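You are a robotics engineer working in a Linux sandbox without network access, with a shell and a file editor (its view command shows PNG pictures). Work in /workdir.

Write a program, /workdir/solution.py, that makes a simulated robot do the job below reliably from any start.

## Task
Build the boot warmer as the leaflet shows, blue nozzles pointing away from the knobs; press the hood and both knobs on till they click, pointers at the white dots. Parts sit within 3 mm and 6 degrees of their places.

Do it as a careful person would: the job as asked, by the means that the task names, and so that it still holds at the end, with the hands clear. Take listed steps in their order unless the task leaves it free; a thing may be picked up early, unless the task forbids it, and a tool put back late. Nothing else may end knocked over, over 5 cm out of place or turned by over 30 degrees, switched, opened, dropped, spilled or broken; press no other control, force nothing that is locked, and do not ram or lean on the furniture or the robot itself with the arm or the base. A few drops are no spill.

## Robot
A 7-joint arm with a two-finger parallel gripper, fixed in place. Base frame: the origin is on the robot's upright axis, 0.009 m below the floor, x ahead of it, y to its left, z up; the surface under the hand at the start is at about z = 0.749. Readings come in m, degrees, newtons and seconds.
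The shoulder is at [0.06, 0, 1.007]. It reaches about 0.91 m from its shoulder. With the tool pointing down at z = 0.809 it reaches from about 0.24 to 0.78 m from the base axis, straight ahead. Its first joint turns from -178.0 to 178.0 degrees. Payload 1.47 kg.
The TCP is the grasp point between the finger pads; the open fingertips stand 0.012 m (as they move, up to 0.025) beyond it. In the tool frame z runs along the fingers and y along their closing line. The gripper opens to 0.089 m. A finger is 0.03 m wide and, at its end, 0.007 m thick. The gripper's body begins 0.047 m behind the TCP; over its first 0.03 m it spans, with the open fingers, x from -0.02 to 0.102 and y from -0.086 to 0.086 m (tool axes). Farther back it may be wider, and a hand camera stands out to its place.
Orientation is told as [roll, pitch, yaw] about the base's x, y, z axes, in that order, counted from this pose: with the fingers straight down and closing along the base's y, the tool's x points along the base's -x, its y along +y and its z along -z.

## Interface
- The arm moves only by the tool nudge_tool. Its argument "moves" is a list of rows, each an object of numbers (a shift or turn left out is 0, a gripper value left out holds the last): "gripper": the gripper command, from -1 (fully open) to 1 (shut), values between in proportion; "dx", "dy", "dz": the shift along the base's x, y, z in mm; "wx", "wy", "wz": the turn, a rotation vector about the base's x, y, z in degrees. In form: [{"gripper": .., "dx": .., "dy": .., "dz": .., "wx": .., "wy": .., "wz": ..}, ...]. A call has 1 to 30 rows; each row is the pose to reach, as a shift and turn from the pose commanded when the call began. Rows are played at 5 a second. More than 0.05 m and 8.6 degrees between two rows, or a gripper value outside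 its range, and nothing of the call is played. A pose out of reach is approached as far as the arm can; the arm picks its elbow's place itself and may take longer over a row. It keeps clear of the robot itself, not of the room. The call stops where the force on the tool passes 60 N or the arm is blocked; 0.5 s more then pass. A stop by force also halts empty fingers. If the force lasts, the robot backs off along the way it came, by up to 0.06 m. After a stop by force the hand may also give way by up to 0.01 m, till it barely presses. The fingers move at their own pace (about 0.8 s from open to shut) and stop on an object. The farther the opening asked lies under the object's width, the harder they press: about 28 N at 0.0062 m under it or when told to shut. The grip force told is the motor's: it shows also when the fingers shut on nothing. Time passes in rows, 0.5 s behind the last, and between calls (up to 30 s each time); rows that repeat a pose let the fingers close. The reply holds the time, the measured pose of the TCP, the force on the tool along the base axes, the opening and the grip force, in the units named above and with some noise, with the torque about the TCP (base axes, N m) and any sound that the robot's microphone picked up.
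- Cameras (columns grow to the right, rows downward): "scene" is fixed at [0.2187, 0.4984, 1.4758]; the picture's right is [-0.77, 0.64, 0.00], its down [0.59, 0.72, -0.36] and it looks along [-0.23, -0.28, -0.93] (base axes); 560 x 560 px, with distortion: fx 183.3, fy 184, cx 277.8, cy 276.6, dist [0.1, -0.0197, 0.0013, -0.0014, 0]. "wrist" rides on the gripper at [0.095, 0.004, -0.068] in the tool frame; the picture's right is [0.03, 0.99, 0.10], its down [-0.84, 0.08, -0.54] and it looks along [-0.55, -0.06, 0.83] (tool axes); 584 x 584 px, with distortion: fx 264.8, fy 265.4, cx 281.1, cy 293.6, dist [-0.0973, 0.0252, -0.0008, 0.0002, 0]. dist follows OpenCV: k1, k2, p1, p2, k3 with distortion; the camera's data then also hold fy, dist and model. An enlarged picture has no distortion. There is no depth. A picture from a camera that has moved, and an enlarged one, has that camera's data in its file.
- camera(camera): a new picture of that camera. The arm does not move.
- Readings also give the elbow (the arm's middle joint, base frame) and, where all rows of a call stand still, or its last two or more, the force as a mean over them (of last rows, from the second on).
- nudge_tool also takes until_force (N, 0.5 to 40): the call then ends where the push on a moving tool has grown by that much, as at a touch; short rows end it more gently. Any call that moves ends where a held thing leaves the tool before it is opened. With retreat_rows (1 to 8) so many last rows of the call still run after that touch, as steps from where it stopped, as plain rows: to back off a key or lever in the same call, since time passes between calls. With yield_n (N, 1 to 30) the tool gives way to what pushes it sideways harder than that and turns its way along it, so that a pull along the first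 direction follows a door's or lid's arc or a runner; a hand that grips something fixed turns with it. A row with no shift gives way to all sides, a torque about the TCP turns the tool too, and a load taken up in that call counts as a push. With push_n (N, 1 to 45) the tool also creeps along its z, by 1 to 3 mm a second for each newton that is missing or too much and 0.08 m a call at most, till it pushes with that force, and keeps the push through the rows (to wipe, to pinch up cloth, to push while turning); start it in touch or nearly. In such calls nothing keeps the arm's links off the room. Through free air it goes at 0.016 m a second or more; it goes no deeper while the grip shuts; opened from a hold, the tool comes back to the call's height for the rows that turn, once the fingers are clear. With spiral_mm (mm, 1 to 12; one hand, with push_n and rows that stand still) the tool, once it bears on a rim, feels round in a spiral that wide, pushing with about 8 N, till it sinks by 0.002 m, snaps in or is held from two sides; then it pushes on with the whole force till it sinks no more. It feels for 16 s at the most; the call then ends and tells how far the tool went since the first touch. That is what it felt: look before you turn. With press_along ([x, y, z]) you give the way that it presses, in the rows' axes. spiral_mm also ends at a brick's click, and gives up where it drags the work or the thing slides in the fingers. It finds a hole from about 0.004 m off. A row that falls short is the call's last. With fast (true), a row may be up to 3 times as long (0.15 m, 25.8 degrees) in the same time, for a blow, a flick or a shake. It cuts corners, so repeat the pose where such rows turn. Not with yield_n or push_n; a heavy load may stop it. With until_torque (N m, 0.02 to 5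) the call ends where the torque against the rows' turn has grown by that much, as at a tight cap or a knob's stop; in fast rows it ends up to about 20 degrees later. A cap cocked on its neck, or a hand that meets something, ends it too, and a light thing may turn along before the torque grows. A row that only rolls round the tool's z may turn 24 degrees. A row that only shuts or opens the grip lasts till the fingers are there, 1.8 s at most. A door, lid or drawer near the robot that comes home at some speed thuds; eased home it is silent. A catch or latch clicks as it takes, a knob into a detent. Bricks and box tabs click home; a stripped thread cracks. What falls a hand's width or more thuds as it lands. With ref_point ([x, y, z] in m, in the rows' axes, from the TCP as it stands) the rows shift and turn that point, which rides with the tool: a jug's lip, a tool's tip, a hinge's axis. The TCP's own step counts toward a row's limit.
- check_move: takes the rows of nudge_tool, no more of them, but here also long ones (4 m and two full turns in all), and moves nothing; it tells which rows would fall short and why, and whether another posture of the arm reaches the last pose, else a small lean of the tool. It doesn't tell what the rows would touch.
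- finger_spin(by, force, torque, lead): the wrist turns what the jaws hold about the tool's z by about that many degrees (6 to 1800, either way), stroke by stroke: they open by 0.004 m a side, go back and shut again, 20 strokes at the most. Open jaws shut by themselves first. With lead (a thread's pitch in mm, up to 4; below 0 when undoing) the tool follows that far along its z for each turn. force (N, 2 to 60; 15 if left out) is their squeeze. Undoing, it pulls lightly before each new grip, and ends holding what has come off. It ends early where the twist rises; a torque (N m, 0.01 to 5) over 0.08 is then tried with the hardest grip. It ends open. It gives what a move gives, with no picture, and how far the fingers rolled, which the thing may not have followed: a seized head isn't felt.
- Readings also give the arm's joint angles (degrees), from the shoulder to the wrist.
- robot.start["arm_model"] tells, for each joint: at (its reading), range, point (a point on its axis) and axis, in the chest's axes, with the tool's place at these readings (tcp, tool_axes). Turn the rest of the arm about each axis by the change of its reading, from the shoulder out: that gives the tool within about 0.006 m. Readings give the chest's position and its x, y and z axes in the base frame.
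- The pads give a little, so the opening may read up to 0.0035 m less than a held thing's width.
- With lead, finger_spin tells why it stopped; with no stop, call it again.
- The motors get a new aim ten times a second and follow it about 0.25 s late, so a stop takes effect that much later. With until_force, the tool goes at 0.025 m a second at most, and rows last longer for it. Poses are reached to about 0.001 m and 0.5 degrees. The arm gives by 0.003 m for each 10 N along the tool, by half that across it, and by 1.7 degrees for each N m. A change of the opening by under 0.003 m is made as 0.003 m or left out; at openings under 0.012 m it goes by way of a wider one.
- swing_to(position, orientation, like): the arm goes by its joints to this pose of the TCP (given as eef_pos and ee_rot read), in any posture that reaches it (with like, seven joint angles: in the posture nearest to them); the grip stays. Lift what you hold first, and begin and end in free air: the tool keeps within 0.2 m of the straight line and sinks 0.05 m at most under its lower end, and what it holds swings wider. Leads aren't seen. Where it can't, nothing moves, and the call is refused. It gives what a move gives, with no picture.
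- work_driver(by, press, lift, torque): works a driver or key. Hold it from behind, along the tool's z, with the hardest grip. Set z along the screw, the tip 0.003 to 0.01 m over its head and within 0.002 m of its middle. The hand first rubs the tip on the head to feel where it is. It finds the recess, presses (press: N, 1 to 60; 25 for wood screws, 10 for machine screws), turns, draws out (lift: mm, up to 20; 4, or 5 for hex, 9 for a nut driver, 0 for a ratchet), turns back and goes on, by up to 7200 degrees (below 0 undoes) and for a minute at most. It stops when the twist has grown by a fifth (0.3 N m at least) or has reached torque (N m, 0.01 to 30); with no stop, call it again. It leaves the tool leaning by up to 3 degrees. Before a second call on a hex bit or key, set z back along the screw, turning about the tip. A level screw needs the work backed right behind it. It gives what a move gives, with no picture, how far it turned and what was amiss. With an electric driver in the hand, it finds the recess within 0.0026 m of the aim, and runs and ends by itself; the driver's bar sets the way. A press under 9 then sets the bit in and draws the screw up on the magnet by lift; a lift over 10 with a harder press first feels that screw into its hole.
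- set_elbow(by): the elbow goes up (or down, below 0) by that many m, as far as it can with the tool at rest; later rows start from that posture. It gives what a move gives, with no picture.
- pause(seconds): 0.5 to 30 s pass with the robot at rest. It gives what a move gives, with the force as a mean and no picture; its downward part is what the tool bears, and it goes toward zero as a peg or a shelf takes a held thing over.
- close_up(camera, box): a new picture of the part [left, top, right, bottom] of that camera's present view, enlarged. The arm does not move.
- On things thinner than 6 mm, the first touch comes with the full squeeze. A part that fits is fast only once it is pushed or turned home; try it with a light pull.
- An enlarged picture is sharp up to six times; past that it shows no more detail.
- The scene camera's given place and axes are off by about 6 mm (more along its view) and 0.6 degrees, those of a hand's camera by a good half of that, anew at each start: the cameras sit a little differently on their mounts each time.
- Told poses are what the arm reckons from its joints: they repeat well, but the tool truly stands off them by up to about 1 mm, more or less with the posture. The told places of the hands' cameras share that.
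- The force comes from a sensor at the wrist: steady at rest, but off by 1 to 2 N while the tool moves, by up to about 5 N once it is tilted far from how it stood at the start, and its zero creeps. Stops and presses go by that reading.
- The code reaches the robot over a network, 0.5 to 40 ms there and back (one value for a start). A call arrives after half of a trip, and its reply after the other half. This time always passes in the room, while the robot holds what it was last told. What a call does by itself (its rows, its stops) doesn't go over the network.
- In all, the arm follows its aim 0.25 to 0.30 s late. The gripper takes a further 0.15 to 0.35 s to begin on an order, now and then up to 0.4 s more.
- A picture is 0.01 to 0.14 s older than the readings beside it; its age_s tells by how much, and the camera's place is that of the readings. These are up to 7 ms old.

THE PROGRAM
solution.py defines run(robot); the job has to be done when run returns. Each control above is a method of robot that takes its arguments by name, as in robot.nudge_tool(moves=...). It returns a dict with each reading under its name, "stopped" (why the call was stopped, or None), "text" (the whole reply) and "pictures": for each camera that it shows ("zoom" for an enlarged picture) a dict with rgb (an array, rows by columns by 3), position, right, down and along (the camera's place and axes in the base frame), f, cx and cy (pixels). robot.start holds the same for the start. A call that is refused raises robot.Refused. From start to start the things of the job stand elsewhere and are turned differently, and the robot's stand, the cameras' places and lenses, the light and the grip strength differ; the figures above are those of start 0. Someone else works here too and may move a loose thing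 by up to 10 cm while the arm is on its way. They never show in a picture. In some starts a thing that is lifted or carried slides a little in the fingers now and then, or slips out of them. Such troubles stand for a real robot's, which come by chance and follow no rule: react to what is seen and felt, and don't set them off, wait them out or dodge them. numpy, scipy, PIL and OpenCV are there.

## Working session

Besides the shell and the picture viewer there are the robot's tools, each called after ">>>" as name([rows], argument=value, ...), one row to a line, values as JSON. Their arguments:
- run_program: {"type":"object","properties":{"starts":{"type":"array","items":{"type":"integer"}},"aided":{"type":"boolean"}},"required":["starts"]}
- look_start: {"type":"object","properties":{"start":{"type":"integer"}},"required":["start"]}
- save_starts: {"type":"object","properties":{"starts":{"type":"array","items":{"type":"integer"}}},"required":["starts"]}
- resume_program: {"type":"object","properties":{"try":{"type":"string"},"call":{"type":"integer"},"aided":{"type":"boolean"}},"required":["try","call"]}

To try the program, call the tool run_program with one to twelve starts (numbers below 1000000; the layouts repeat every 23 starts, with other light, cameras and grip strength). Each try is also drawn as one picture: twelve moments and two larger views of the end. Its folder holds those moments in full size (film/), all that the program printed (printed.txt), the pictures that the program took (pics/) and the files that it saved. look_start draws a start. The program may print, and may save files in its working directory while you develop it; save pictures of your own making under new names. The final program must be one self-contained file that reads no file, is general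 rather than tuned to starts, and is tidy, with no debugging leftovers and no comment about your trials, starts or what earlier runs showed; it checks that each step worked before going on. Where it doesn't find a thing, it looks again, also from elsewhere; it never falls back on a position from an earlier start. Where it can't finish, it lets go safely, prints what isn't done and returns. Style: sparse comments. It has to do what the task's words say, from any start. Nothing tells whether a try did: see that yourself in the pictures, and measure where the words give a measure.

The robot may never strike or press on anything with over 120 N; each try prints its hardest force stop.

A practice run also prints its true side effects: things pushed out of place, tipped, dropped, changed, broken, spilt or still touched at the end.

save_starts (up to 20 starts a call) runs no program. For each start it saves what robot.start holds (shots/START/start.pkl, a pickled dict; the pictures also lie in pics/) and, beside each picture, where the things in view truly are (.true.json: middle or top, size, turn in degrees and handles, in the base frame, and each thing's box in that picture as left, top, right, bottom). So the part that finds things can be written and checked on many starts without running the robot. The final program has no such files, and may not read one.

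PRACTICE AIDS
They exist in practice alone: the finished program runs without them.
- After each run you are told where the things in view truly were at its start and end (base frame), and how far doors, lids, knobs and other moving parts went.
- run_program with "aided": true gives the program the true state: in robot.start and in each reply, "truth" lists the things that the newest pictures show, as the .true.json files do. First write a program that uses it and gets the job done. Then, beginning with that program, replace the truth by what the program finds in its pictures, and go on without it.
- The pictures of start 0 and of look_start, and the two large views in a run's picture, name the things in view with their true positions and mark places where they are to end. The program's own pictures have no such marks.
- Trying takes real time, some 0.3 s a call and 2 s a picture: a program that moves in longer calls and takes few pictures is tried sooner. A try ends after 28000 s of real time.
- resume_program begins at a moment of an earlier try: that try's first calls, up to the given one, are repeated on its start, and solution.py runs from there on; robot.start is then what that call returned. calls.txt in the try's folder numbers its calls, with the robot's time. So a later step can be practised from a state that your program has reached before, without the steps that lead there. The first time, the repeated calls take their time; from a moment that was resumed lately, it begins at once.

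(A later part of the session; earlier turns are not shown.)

```bash
cd /workdir && cat src/f_job.py
```

```text
# ---------------------------------------------------------------- the job

AWKWARD = 5.5           # from this cost on, a part is rather set down and gripped anew
HARDEST_PRESS = 50.0
ASKEW = 4.5             # from this tilt on, a part counts as jammed on its seat


class Job:
    def __init__(self, robot):
        self.robot = robot
        self.arm = Arm(robot)
        self.kin = self.arm.kin
        self.camera = HandCamera(robot, self.arm)
        self.bench = Bench(self.kin)
        self.calibrated = False
        self.held = None
        self.grip = None        # the tool's pose in the held part's frame
        self.misses = 0         # vain approaches to the seat with this grip
        self.pressed = set()    # seats whose parts were heard or felt to go home

    # ---- getting about

    def load(self):
        if not self.arm.holding:
            return NO_LOAD
        return apply(sized(np.linalg.inv(self.grip), self.held.scale), self.held.kind.skin[::3])

    def travel(self, goal):
        arm, boxes, load = self.arm, hand_boxes(self.arm.opening), self.load()
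        if np.linalg.norm((arm.tool - goal)[:2, 3]) > 0.012 or np.linalg.norm(turn_between(arm.tool, goal)) > 6:
            (*up, top), sweep, (over, *down) = self.bench.route(arm.tool, arm.joints, goal, boxes, load)
            if arm.holding:
                path = np.array([top, *self.kin.forward(sweep[3:-1:3])[0], over])
                top, *path, over = self.bench.lowered(path, (arm.tool, goal), boxes, load)
            for pose in (*up, top):
                arm.move(pose)
            if not (arm.follow([*path, over], 0.03) if arm.holding else arm.swing(sweep[-1])) or distance(arm.tool, over) > 0.02:
                raise Trouble('the arm was held up on its way')
            for pose in down:
                arm.move(pose)
        wary = arm.holding or lowest(goal[None], boxes, load)[0] < self.bench.level + OVER_PARTS
        arm.move(goal, **{'until_force': 8} if wary else {})
        arm.rest()

    def views_from(self, poses, points=None):
        """Yields a view from each of the poses that can be reached."""
        for pose, joints in self.kin.reachable(list(poses)):
            if self.bench.clearance(pose[None], joints[None], hand_boxes(self.arm.opening), load=self.load())[0] > 0.025:
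                with contextlib.suppress(NoWay):
                    self.travel(pose)
                    yield self.camera.look(points)

    def lookout(self, radius, bearing):
        height, bearing = self.bench.level + 0.37 + 0.08 * self.arm.holding, min(bearing, BESIDE_MAST - 2)
        return frame(self.kin.point_at(radius, bearing, height), tool_axes(bearing + 180, -28))

    # ---- finding things

    def search_base(self):
        scene = View(self.robot.camera(camera='scene')['pictures']['scene'])
        sweep = self.views_from(self.lookout(0.44, bearing) for bearing in (60, 20, -20, -60, -100, 0, 40, 100))
        for view in itertools.chain([scene], sweep):
            found = spot_base(view, self.bench.level)
            if found:
                self.bench.base, self.bench.scale = found
                return
        raise Trouble('the base is not in sight')

    def survey(self, variation):
        """Looks over the whole table and renews what is known of it."""
        bench = self.bench
        if not self.calibrated:
            self.search_base()
        bearing = self.kin.polar(bench.base[:3, 3])[1] + 9 * variation
        side = np.sign(wrap(self.kin.polar(self.arm.tool[:3, 3])[1] - bearing)) or 1
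        ring = ((0.4, 50), (0.34, 17), (0.34, -17), (0.4, -50), (0.54, -35), (0.5, 0), (0.54, 35))
        stations = ([self.lookout(r + 0.04 * (variation + out), bearing + side * b) for out in range(3)] for r, b in ring)
        views = [view for poses in stations for view in itertools.islice(self.views_from(poses), 1)]
        if len(views) < 2:
            self.arm.follow([shifted(self.arm.tool, 0.04 * (UP + unit(self.kin.shoulder - self.arm.tool[:3, 3])))], 0.005, until_force=6)
            raise Trouble('there is no way to a place from which to look')
        self.locate_base(views)
        for some in (views[-3:], views[:-3]):
            leaflet = spot_leaflet(some, bench.places(0.012, 0.4, 1.1, 70))
            if leaflet is not None:
                bench.leaflet = leaflet
                break
        if not self.calibrated:
            views += self.calibrate(views)
        self.review(views)
        self.locate_parts(views)

    def locate_base(self, views):
        bench = self.bench
        shape = assembly(bench.filled, casing=True)
        nearest = sorted(views, key=lambda view: distance(view.pose, bench.base))[:3]
        scales = [bench.scale] if self.calibrated else np.arange(0.91, 1.13, 0.03)
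        for radius, turns in ((0.03, (-3, 0, 3)), (0.14, range(-44, 45, 4))):
            shifts, options = disc(radius, 0.005), []
            for turn, scale in itertools.product(turns, scales):
                pose = bench.base @ upright((0, 0, 0), turn)
                scores = sum(scan(view, BASE, sized(pose, scale), shifts, 0.005) for view in nearest)
                options.append((scores.max(), shifted(pose, shifts[scores.argmax()]), scale))
            _, pose, scale = max(options, key=lambda option: option[0])
            if self.adopt_base(views, shape, pose, scale, 8):
                return
        raise Trouble('the base is not where it was')

    def adopt_base(self, views, shape, pose, scale, reach):
        """Refines the base's pose and, until they are known, its size and the camera's mounting error."""
        def models(x):
            model = sized(slide(pose, x), scale * (1 + x[4] / 100))
            return [view.pose @ np.linalg.inv(offset(x[5:])) @ view.inverse @ model for view in views]

        doubt = 1e-3 if self.calibrated else 1
        x = align(shape, views, models, np.r_[10, 10, 12 * doubt, 3, np.array([4, 4, 4, 8, 0.5, 0.5, 0.5]) * doubt], reach)
        fit, seen = np.transpose([support(view, shape, model, MM) for view, model in zip(views, models(x))])
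        if fit @ seen < 0.4 * seen.sum():
            return False
        bench = self.bench
        bench.base, bench.scale = slide(pose, x), scale * (1 + x[4] / 100)
        bench.level = bench.base[2, 3]
        self.camera.error = self.camera.error @ offset(x[5:])
        for view in views:
            view.correct(self.camera.error)
        return True

    def calibrate(self, views):
        """Views the base from near and from several sides, which shows how the camera sits on the hand."""
        bench = self.bench
        middle = bench.on_base((0, 0, DECK))
        inward = self.kin.polar(middle)[1] + 180
        stations = ((100, 5, 0.24), (50, -45, 0.23), (0, 5, 0.22), (0, -50, 0.24), (-50, -45, 0.23), (-100, 5, 0.24))
        near = list(self.views_from(self.camera.aimed_at(middle, inward + turn, *rest) for turn, *rest in stations))
        if len(near) < 2 or not all(self.adopt_base(views + near, shape, bench.base, bench.scale, reach)
                                    for shape, reach in ((BASE, 8), (assembly(), 2))):
            raise Trouble('the base does not show clearly')
        around = bench.on_base(np.r_[spokes(40) * (220, 150, 0), spokes(40) * (300, 170, 0)])
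        tones = np.vstack([view.at(view.tone, view.project(around))[view.sees(around)] for view in views])
        self.camera.warmth = np.median(tones[:, 0] - tones[:, 2])
        for view in views + near:
            view.warmth = self.camera.warmth
        self.calibrated = True
        return near

    def review(self, views):
        """Opens each seat again whose part is no longer as it should be."""
        bench, sound = self.bench, set()
        for seat in bench.filled[::-1]:
            column = seat[1][:2]
            if column in sound or self.in_place(seat, views) or self.in_place(seat, self.close_views(bench.seated(seat))):
                sound.add(column)
            else:
                bench.filled.remove(seat)

    def in_place(self, seat, views):
        bench = self.bench
        part = bench.seated(seat)
        self.mask_before(views, part, [bench.seated(other) for other in bench.filled if other[1][:2] != seat[1][:2]])
        if part.kind in KNOBS:
            part.pose = part.pointer(views)[1]
        part.fit(views, (1, 1, 1, 0.3, 0.3, 6), 2 * MM)
        return part.match(views, MM) > 0.45 and abs(part.error(bench.seat_pose(seat))[2]) < 4.5

    def locate_parts(self, views):
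        bench = self.bench
        wanted = [seat[0] for seat in SEATS if seat not in bench.filled]
        if self.arm.holding:
            wanted.remove(self.held.kind)
        built = [bench.seated(seat).skin for seat in bench.filled]
        places = bench.places(0.004, 0.18, 1.0, 80)
        table = self.table_top(views, places)
        self.mask(views, built + [bench.on_base(BASE_SKIN)])
        candidates = [found for kind in dict.fromkeys(wanted)
                      for found in sightings(views, kind, bench.scale, places, [np.eye(3)], wanted.count(kind) + 4)]
        bench.loose, missing = choose(candidates, wanted, 0.6)
        for part in bench.loose:
            if part.kind in KNOBS:
                part.pose = part.pointer(views)[1]
        bench.footings += [part.middle for part in bench.loose] + list(bench.on_base(grid((-150, 150), (-85, 85), [0])))
        deck = bench.on_base(grid(np.arange(-150, 151, 4), np.arange(-84, 85, 4), [DECK]))
        for kind in missing:
            self.mask(views, built + [part.skin for part in bench.loose])
            seats = bench.on_base([seat[1] + rise * UP for seat in SEATS if seat[0] is kind and seat not in bench.filled
                                   for rise in range(0, kind.entry + 3, 3)])
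            beside = table[KDTree(bench.obstacles()).query(table, distance_upper_bound=0.1)[0] < 0.6 * kind.height * MM]
            searches = ((np.r_[table, deck, seats], lying(kind)),
                        (np.vstack(seats[:, None] + disc(0.018, 0.003)), [rotation(y=tip) for tip in (7, 14, 22)]),
                        (deck + 0.016 * UP, lying(kind)),
                        (np.r_[beside, deck][::2], leaning(kind)))
            for found in itertools.chain([candidates], (sightings(views, kind, bench.scale, *search, 8) for search in searches)):
                if self.confirm(kind, found):
                    break

    def mask(self, views, bodies):
        for view in views:
            view.correct(self.camera.error)
            for points in bodies:
                view.cover(points)

    def mask_before(self, views, part, others):
        for view in views:
            far = np.linalg.norm(part.middle - view.eye)
            self.mask([view], [other.skin for other in others if np.linalg.norm(other.middle - view.eye) < far])

    def table_top(self, views, places):
        """Those of the places that have wood near them; spots with bare wood all round are noted as footings."""
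        bench = self.bench
        spots = bench.places(0.01, 0.18, 1.0, 80)
        grey, seen = np.sum([view.shows('grey', spots) for view in views], 0)
        wood = (grey < 0.5 * seen)[KDTree(spots).query(spots, 140)[1]].mean(1)
        bench.footings += list(spots[(wood > 0.97) & (np.linalg.norm(spots - bench.base[:3, 3], axis=1) < 0.45)][::5])
        known = np.vstack([spots[wood > 0.4], bench.base[:3, 3], *bench.footings])
        return places[KDTree(known).query(places)[0] < 0.2]

    def close_views(self, part):
        inward = self.kin.polar(part.middle)[1] + 180
        stations = [(turn, lean, far) for far in (0.25, 0.36) for turn, lean in ((70, 0), (0, -10), (-70, 0), (0, -60), (40, -45), (-40, -45))]
        poses = (self.camera.aimed_at(part.middle, inward + turn, *rest) for turn, *rest in stations)
        return list(itertools.islice(self.views_from(poses, part.skin), 3))

    def confirm(self, kind, candidates):
        """Takes a closer look at the likeliest candidates for a part that is missing."""
        bench = self.bench
        fresh = [(match, part) for match, part in candidates if bench.has_room_for(part)]
        for part in choose(fresh, [kind] * 2, 0.4)[0]:
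            views = self.close_views(part)
            if views:
                self.mask_before(views, part, bench.parts())
                part.fit(views, FREE, 3 * MM)
                part.find_top(views, FREE)
                if part.match(views, 0.5 * MM) > 0.5 and bench.has_room_for(part):
                    bench.loose.append(part)
                    return True
        return False

    # ---- picking

    def seat_for(self, kind):
        """The farthest seat of the present step that takes this kind of part, or None."""
        seats = [seat for seat in self.open_seats() if seat[0] is kind]
        return max(seats, key=lambda seat: self.kin.polar(self.bench.on_base(seat[1]))[0], default=None)

    def grip_for(self, part):
        """A grip that takes the part to its seat, or else to a place where it can be gripped anew."""
        return best_way(self.bench, part, self.seat_for(part.kind), lambda way: plan_grip(self.bench, part, way), AWKWARD)[1]

    def due_parts(self):
        """The parts for the present step: fallen ones first, then those that are hardest to reach."""
        parts = [part for part in self.bench.loose if self.seat_for(part.kind)]
        return sorted(parts, key=lambda part: -(part.tilt // 20) - 20 * part.pose[2, 3] - self.kin.polar(part.middle)[0])

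    def next_part(self):
        """A part to take and its grip: one that is due, or else one that is in the way of such a part."""
        def first(parts):
            return next(((part, grip) for part, grip in zip(parts, map(self.grip_for, parts)) if grip is not None), None)

        found = first(self.due_parts())
        for part in self.due_parts():
            if found:
                break
            cost, start, by = plan_shove(self.bench, part)
            if cost > NO_GRIP_YET:
                near = [other for other in self.bench.loose if 0 < distance(other.pose, part.pose) < 0.2 and not other.restaged]
                found = first(sorted(near, key=lambda other: distance(other.pose, part.pose)))
            if start is not None and not found:
                self.shove(part, start, by)
                raise Trouble(f'the {part.kind.name} had to be pushed into the open')
        if not found:
            raise Trouble(f'found no {self.open_seats()[0][0].name} that can be taken')
        return found

    def shove(self, part, start, by):
        arm = self.arm
        arm.set_opening(0)
        self.travel(shifted(start, STAND_OFF * UP))
        if arm.follow([start], 0.005, until_force=6):
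            arm.follow([shifted(start, by)], 0.005, until_force=8)
            part.pose = shifted(part.pose, (arm.tool - start)[:3, 3])
            arm.shift(-0.004 * unit(by))
        arm.move(shifted(arm.tool, STAND_OFF * UP), 0.012)

    def inspect(self, part):
        views = [self.camera.look(part.skin)]
        part.slide_onto(views, [part.pose], disc(0.008, 0.001))
        part.fit(views, STANDING, 1.5 * MM)
        part.find_top(views, STANDING)
        if part.match(views, 0.6 * MM) < 0.45:
            raise Trouble(f'the {part.kind.name} is not where it was')

    def take(self, part, grip, replan):
        """Looks at the part from close by and shuts the fingers on it."""
        arm = self.arm
        arm.set_opening(width_of(part) + FINGER_PLAY)
        for _ in range(3):
            before = part.pose
            self.travel(backed_off(part.pose @ grip))
            self.inspect(part)
            if distance(before, part.pose) < 0.003 and np.linalg.norm(turn_between(before, part.pose)) < 6:
                break
            grip = replan()
            if grip is None:
                raise Trouble(f'the {part.kind.name} cannot be gripped')
        else:
            raise Trouble(f'the {part.kind.name} does not keep still')
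        arm.move(backed_off(part.pose @ grip))
        if not arm.follow([part.pose @ grip], 0.005, until_force=8):
            self.back_off()
            raise Trouble(f'the hand met something at the {part.kind.name}')
        arm.nudge([{'gripper': 1}])
        if abs(arm.opening - width_of(part) + 0.002) > 0.006:
            arm.set_opening(max(arm.opening, width_of(part)) + FINGER_PLAY)
            self.back_off()
            raise Trouble(f'the fingers missed the {part.kind.name}')
        arm.holding = part.handled = True
        self.bench.loose.remove(part)
        self.held, self.grip, self.misses = part, grip, 0

    def pick(self):
        part, grip = self.next_part()
        self.take(part, grip, lambda: self.grip_for(part))
        self.arm.move(shifted(self.arm.tool, LIFT * UP), 0.008)

    def back_off(self):
        self.arm.move(backed_off(self.arm.tool), 0.012)

    def release(self):
        self.held.pose = self.held_pose()
        self.bench.loose.append(self.held)
        self.arm.set_opening(self.arm.opening + FINGER_PLAY)
        self.back_off()

    # ---- placing

    def held_pose(self):
        return self.arm.tool @ np.linalg.inv(self.grip)

    def measure_grip(self, view):
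        """Sees how the part sits in the fingers, where it may have slid or tipped; False if that stays unclear."""
        def fitted(x, z, tip, spin):
            guess = Part(part.kind, pads @ offset((x, 0, z, 0, tip, 0)) @ in_pads @ upright((0, 0, 0), spin), part.scale)
            guess.fit([view], (1.5, 0.7, 2, 1.5, 3, 3), 2 * MM, tool[:3, :3])
            change = np.linalg.inv(pads) @ guess.pose @ np.linalg.inv(in_pads)
            doubt = np.linalg.norm(np.r_[change[:3, 3] * (12, 0, 6), turn_between(np.eye(4), change)[1] / 150])
            return guess.match([view], 0.4 * MM) - min(doubt, 0.15), guess.pose

        part, tool = self.held, self.arm.tool
        pads = tool @ frame((0, 0, 0.012))
        in_pads = np.linalg.inv(pads) @ self.held_pose()
        spins = (0, -9, 9) if part.kind is BOOT else [0]
        options = [fitted(*start) for start in grid([0], (0, 4, 8, 12), [0], spins)]
        if max(merit for merit, _ in options) < 0.8:
            options += [fitted(*start) for start in grid((-4, 0, 4), (-1, 2, 6, 10), (-16, -8, -3, 3, 8, 16), [0])]
        if max(merit for merit, _ in options) < 0.5:
            view = self.camera.look(apply(pads, 0.09 * np.r_[np.eye(3), -np.eye(3)]))
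            options += [fitted(*start) for start in grid((-8, 0, 8), (-4, 4, 12), range(-180, 180, 15), [0])]
        merit, part.pose = max(options, key=lambda option: option[0])
        self.grip = np.linalg.inv(part.pose) @ tool
        return merit > 0.45

    def measure_seat(self, seat, views):
        bench = self.bench
        self.mask(views, [self.held.skin])
        shape, pivot = assembly(bench.filled), bench.seat_pose(seat)
        base = sized(np.linalg.inv(pivot) @ bench.base, bench.scale)
        x = align(shape, views, lambda x: [pivot @ offset(x) @ base] * len(views), (2, 2, 0.3, 0.05, 0.05, 0.5), 6)
        if agreement(views, shape, pivot @ offset(x) @ base, 0.6 * MM) < 0.35:
            raise Trouble('the base is not where it was')
        return pivot @ offset(x)

    def aim(self, goal):
        """The tool pose that puts the held part at the goal; a round part keeps its spin."""
        if not self.held.kind.keyed:
            goal = goal @ upright((0, 0, 0), heading(self.held_pose()[:3, 0] @ goal[:3, :3]))
        return goal @ self.grip

    def deliver(self):
        bench, part = self.bench, self.held
        seat = self.seat_for(part.kind) if self.misses < 2 else None
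        way, end = best_way(bench, part, seat, lambda way: plan_end(bench, part, self.grip, way), AWKWARD - 2)
        if not way:
            raise Trouble(f'there was no room for the {part.kind.name}')
        return self.place(end, seat) if way.final else self.put_down(end)

    def put_down(self, end):
        arm, part = self.arm, self.held
        self.travel(shifted(end @ self.grip, HOVER * UP))
        part.pose = self.held_pose()
        self.measure_grip(self.camera.look(part.skin))
        down = self.aim(end)
        if arm.follow([shifted(down, 0.008 * UP)], 0.005, until_force=6):
            arm.follow([shifted(down, -0.002 * UP)], 0.001, until_force=4)
        part.restaged = True
        self.release()

    def place(self, end, seat):
        arm, part = self.arm, self.held
        entry = part.kind.entry * part.scale * MM
        short = round(distance(end, self.bench.seat_pose(seat)), 4)
        self.travel(shifted(end @ self.grip, (entry + HOVER - short) * UP))
        part.pose = expected = self.held_pose()
        views = [self.camera.look(np.r_[part.skin, self.bench.on_base(seat[1] + 25 * spokes(8))]), self.camera.look()]
        if not self.measure_grip(views[0]) or np.linalg.norm(turn_between(part.pose, expected)) > 25:
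            raise Trouble(f'the {part.kind.name} hangs loose in the fingers')
        if distance(part.pose, expected) > 0.004 or np.linalg.norm(turn_between(part.pose, expected)) > 5:
            self.misses += 0.5
            return      # it has moved in the fingers, so the way to the seat is planned again
        goal = self.measure_seat(seat, views)
        home = self.aim(goal)
        ready = shifted(home, (entry + 0.004) * UP)
        arm.move(ready, 0.005, until_force=8)
        arm.settle(ready, np.linalg.inv(self.grip)[:3, 3])
        if self.insert(home, goal, short):
            self.release()
            self.pressed = self.pressed | {seat} if arm.clicked else self.pressed - {seat}
            self.secure(part, seat, goal)
        else:
            self.misses += 1
            arm.move(shifted(ready, HOVER * UP), 0.01)

    def insert(self, home, goal, short):
        """Feels the held part onto its seat, as far as the grip can push it or short of that; False if it misses."""
        def rise():
            return self.held_pose()[2, 3] - goal[2, 3] - short

        arm, kind = self.arm, self.held.kind
        rim = (kind.entry - 1.8) * self.held.scale * MM - short
        idle, arm.clicked = arm.force, False
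        if arm.follow([shifted(home, (short or -0.009) * UP)], 0.002, until_force=5) and not short:
            return False
        for feel_round in (False, True):
            if feel_round:
                arm.nudge([{'dz': 0}] * 3, push_n=9, spiral_mm=3, press_along=[0, 0, -1])
            if rise() > (3 if kind.clicks else 1) * MM:
                arm.press(idle, rise() + 0.002, 12, lambda push: (short or push > 3) and rise() < MM)
            if rise() < rim:
                return True
        return False

    def secure(self, part, seat, goal):
        """Checks a part that stands on its seat, and presses or turns it till it is right."""
        for _ in range(5):
            self.measure_seated(part, goal)
            _, rise, turn = part.error(goal)
            proud = seat not in self.pressed and (part.kind.clicks or rise > 0.0015)
            if not part.stands_on(goal):
                return
            if part.tilt > ASKEW:
                self.turn_on_seat(part, goal)
            elif proud and part.kind is BOOT:
                return
            elif proud:
                if self.press_home(part, goal):
                    self.pressed.add(seat)
            elif abs(turn) > 3.2:
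                pops = self.arm.pops
                self.turn_on_seat(part, goal)
                if self.arm.pops > pops:
                    self.pressed.discard(seat)
            else:
                self.bench.loose.remove(part)
                self.bench.filled.append(seat)
                return

    def measure_seated(self, part, goal):
        views = [self.camera.look(np.r_[part.skin, Part(part.kind, goal, part.scale).skin])]
        askew = Part(part.kind, part.pose, part.scale)
        askew.fit(views, (1, 1, 2, 4, 4, 6), 1.5 * MM)
        start = goal @ upright((0, 0, 0), heading(part.pose[:3, 0] @ goal[:3, :3]))
        part.slide_onto(views, [start], np.arange(0, part.kind.entry + 4, 0.5)[:, None] * MM * UP)
        if part.kind in KNOBS:
            part.pose = part.pointer(views)[1]
        part.fit(views, (0.3, 0.3, 2, 1, 1, 6), 1.5 * MM)
        if askew.match(views, 0.6 * MM) > part.match(views, 0.6 * MM) + 0.15:
            part.pose = askew.pose
        if part.match(views, 0.6 * MM) < 0.4:
            raise Trouble(f'the {part.kind.name} is not on its seat')

    def press_home(self, part, goal):
        """Presses on the part's top with shut fingers; True once it has clicked or is felt to be home."""
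        arm, kind = self.arm, part.kind
        above = (kind.height * part.scale * MM + fingertip(0)) * UP
        poses = np.array([frame(goal[:3, 3] + above, tool_axes(*way)) for way in grid(np.arange(0, 360, 15), (0, -12, -24))])
        costs = self.bench.rate(poses, hand_boxes(0), part) + 40 * (1 + poses[:, 2, 2])
        if not np.isfinite(costs).any():
            raise Trouble(f'there is no room to press the {kind.name}')
        home = poses[costs.argmin()]

        def rise():
            return arm.tool[2, 3] - home[2, 3]

        start = shifted(home, (part.pose[2, 3] - goal[2, 3] + 0.005) * UP)
        self.travel(shifted(start, 0.015 * UP))
        arm.set_opening(0)
        arm.move(start, 0.005)
        idle, arm.clicked = arm.force, False
        arm.follow([shifted(home, -0.004 * UP)], 0.0015, until_force=5)
        push = arm.press(idle, rise() + 0.003, HARDEST_PRESS, lambda push: arm.clicked if kind.clicks else push > 8 and rise() < 0.3 * MM)
        done = arm.clicked if kind.clicks and push < HARDEST_PRESS - 5 else rise() < 0.0024
        self.back_off()
        return done

    def turn_on_seat(self, part, goal):
        """Grips a part on its seat, rights it and turns it the right way."""
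        def grip():
            return plan_grip(self.bench, part, Way([goal], 0, keyed=True))[1]

        first = grip()
        if first is None:
            raise Trouble(f'there is no room to turn the {part.kind.name}')
        self.take(part, first, grip)
        self.measure_grip(self.camera.look(part.skin))
        _, rise, turn = part.error(goal)
        end = shifted(goal, rise * UP) if part.tilt > ASKEW else part.pose @ upright((0, 0, 0), -turn)
        self.arm.follow([self.aim(end @ upright((0, 0, 0), angle)) for angle in spaced(turn, 0.0, 2)], 0.001)
        self.release()

    # ---- the whole

    def open_seats(self):
        """The seats of the first step that isn't complete."""
        return next(filter(None, ([seat for seat in step if seat not in self.bench.filled] for step in STEPS)), [])

    def advance(self):
        """Takes one part a step further."""
        if not self.arm.holding:
            for seat, part in itertools.product(self.open_seats(), self.bench.loose):
                goal = self.bench.seat_pose(seat)
                if part.kind is seat[0] and part.stands_on(goal) and not part.handled and self.close_views(part):
                    part.handled = True
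                    return self.secure(part, seat, goal)
            self.pick()
        self.deliver()

    def build(self):
        """Works till a survey finds every seat filled, or till nothing is gained any more."""
        known, best, setbacks, tries = False, 0, 0, 0
        while setbacks < 8 and tries < 18:
            try:
                if not known or not self.open_seats():
                    self.let_go()
                    self.survey((0, 0, 1, -1)[setbacks % 4])
                    known = True
                    if not self.open_seats():
                        return
                self.advance()
            except (Trouble, self.robot.Refused) as trouble:
                print(f'Looking again: {trouble}.')
                known, setbacks = False, setbacks + 1
            tries += 1
            if len(self.bench.filled) > best:
                best, setbacks, tries = len(self.bench.filled), 0, 0

    def let_go(self):
        """Sets the held part down as it hangs in the fingers: on a bare place, or else on what is under it."""
        arm, bench, part = self.arm, self.bench, self.held
        if not arm.holding:
            return
        part.pose = self.held_pose()
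        self.measure_grip(self.camera.look(part.skin))
        boxes = working_boxes(part)
        foot = np.r_[part.middle[:2], lowest(arm.tool[None], boxes, self.load())[0] - 0.01]
        for spot in bench.free_spots(part):
            poses = frame(spot) @ SPINS @ shifted(arm.tool, -foot)
            costs = bench.rate(poses, boxes)
            if np.isfinite(costs).any():
                with contextlib.suppress(NoWay):
                    self.travel(shifted(poses[costs.argmin()], STAND_OFF * UP))
                    break
        depth = lowest(arm.tool[None], boxes, NO_LOAD)[0] - bench.level - 0.003
        arm.follow([shifted(arm.tool, -depth * UP)], 0.003, until_force=4)
        self.release()

    def withdraw(self):
        for radius in (0.4, 0.34, 0.46):
            try:
                self.let_go()
                return self.travel(self.lookout(radius, self.kin.polar(self.arm.tool[:3, 3])[1]))
            except (Trouble, self.robot.Refused) as trouble:
                print(f'While withdrawing: {trouble}.')


def run(robot):
    job = Job(robot)
    try:
        job.build()
    finally:
        job.withdraw()
    left = [seat[0].name for seat in SEATS if seat not in job.bench.filled]
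    print(f'Not fitted: {", ".join(left)}.' if left else 'The boot warmer is built.')
```

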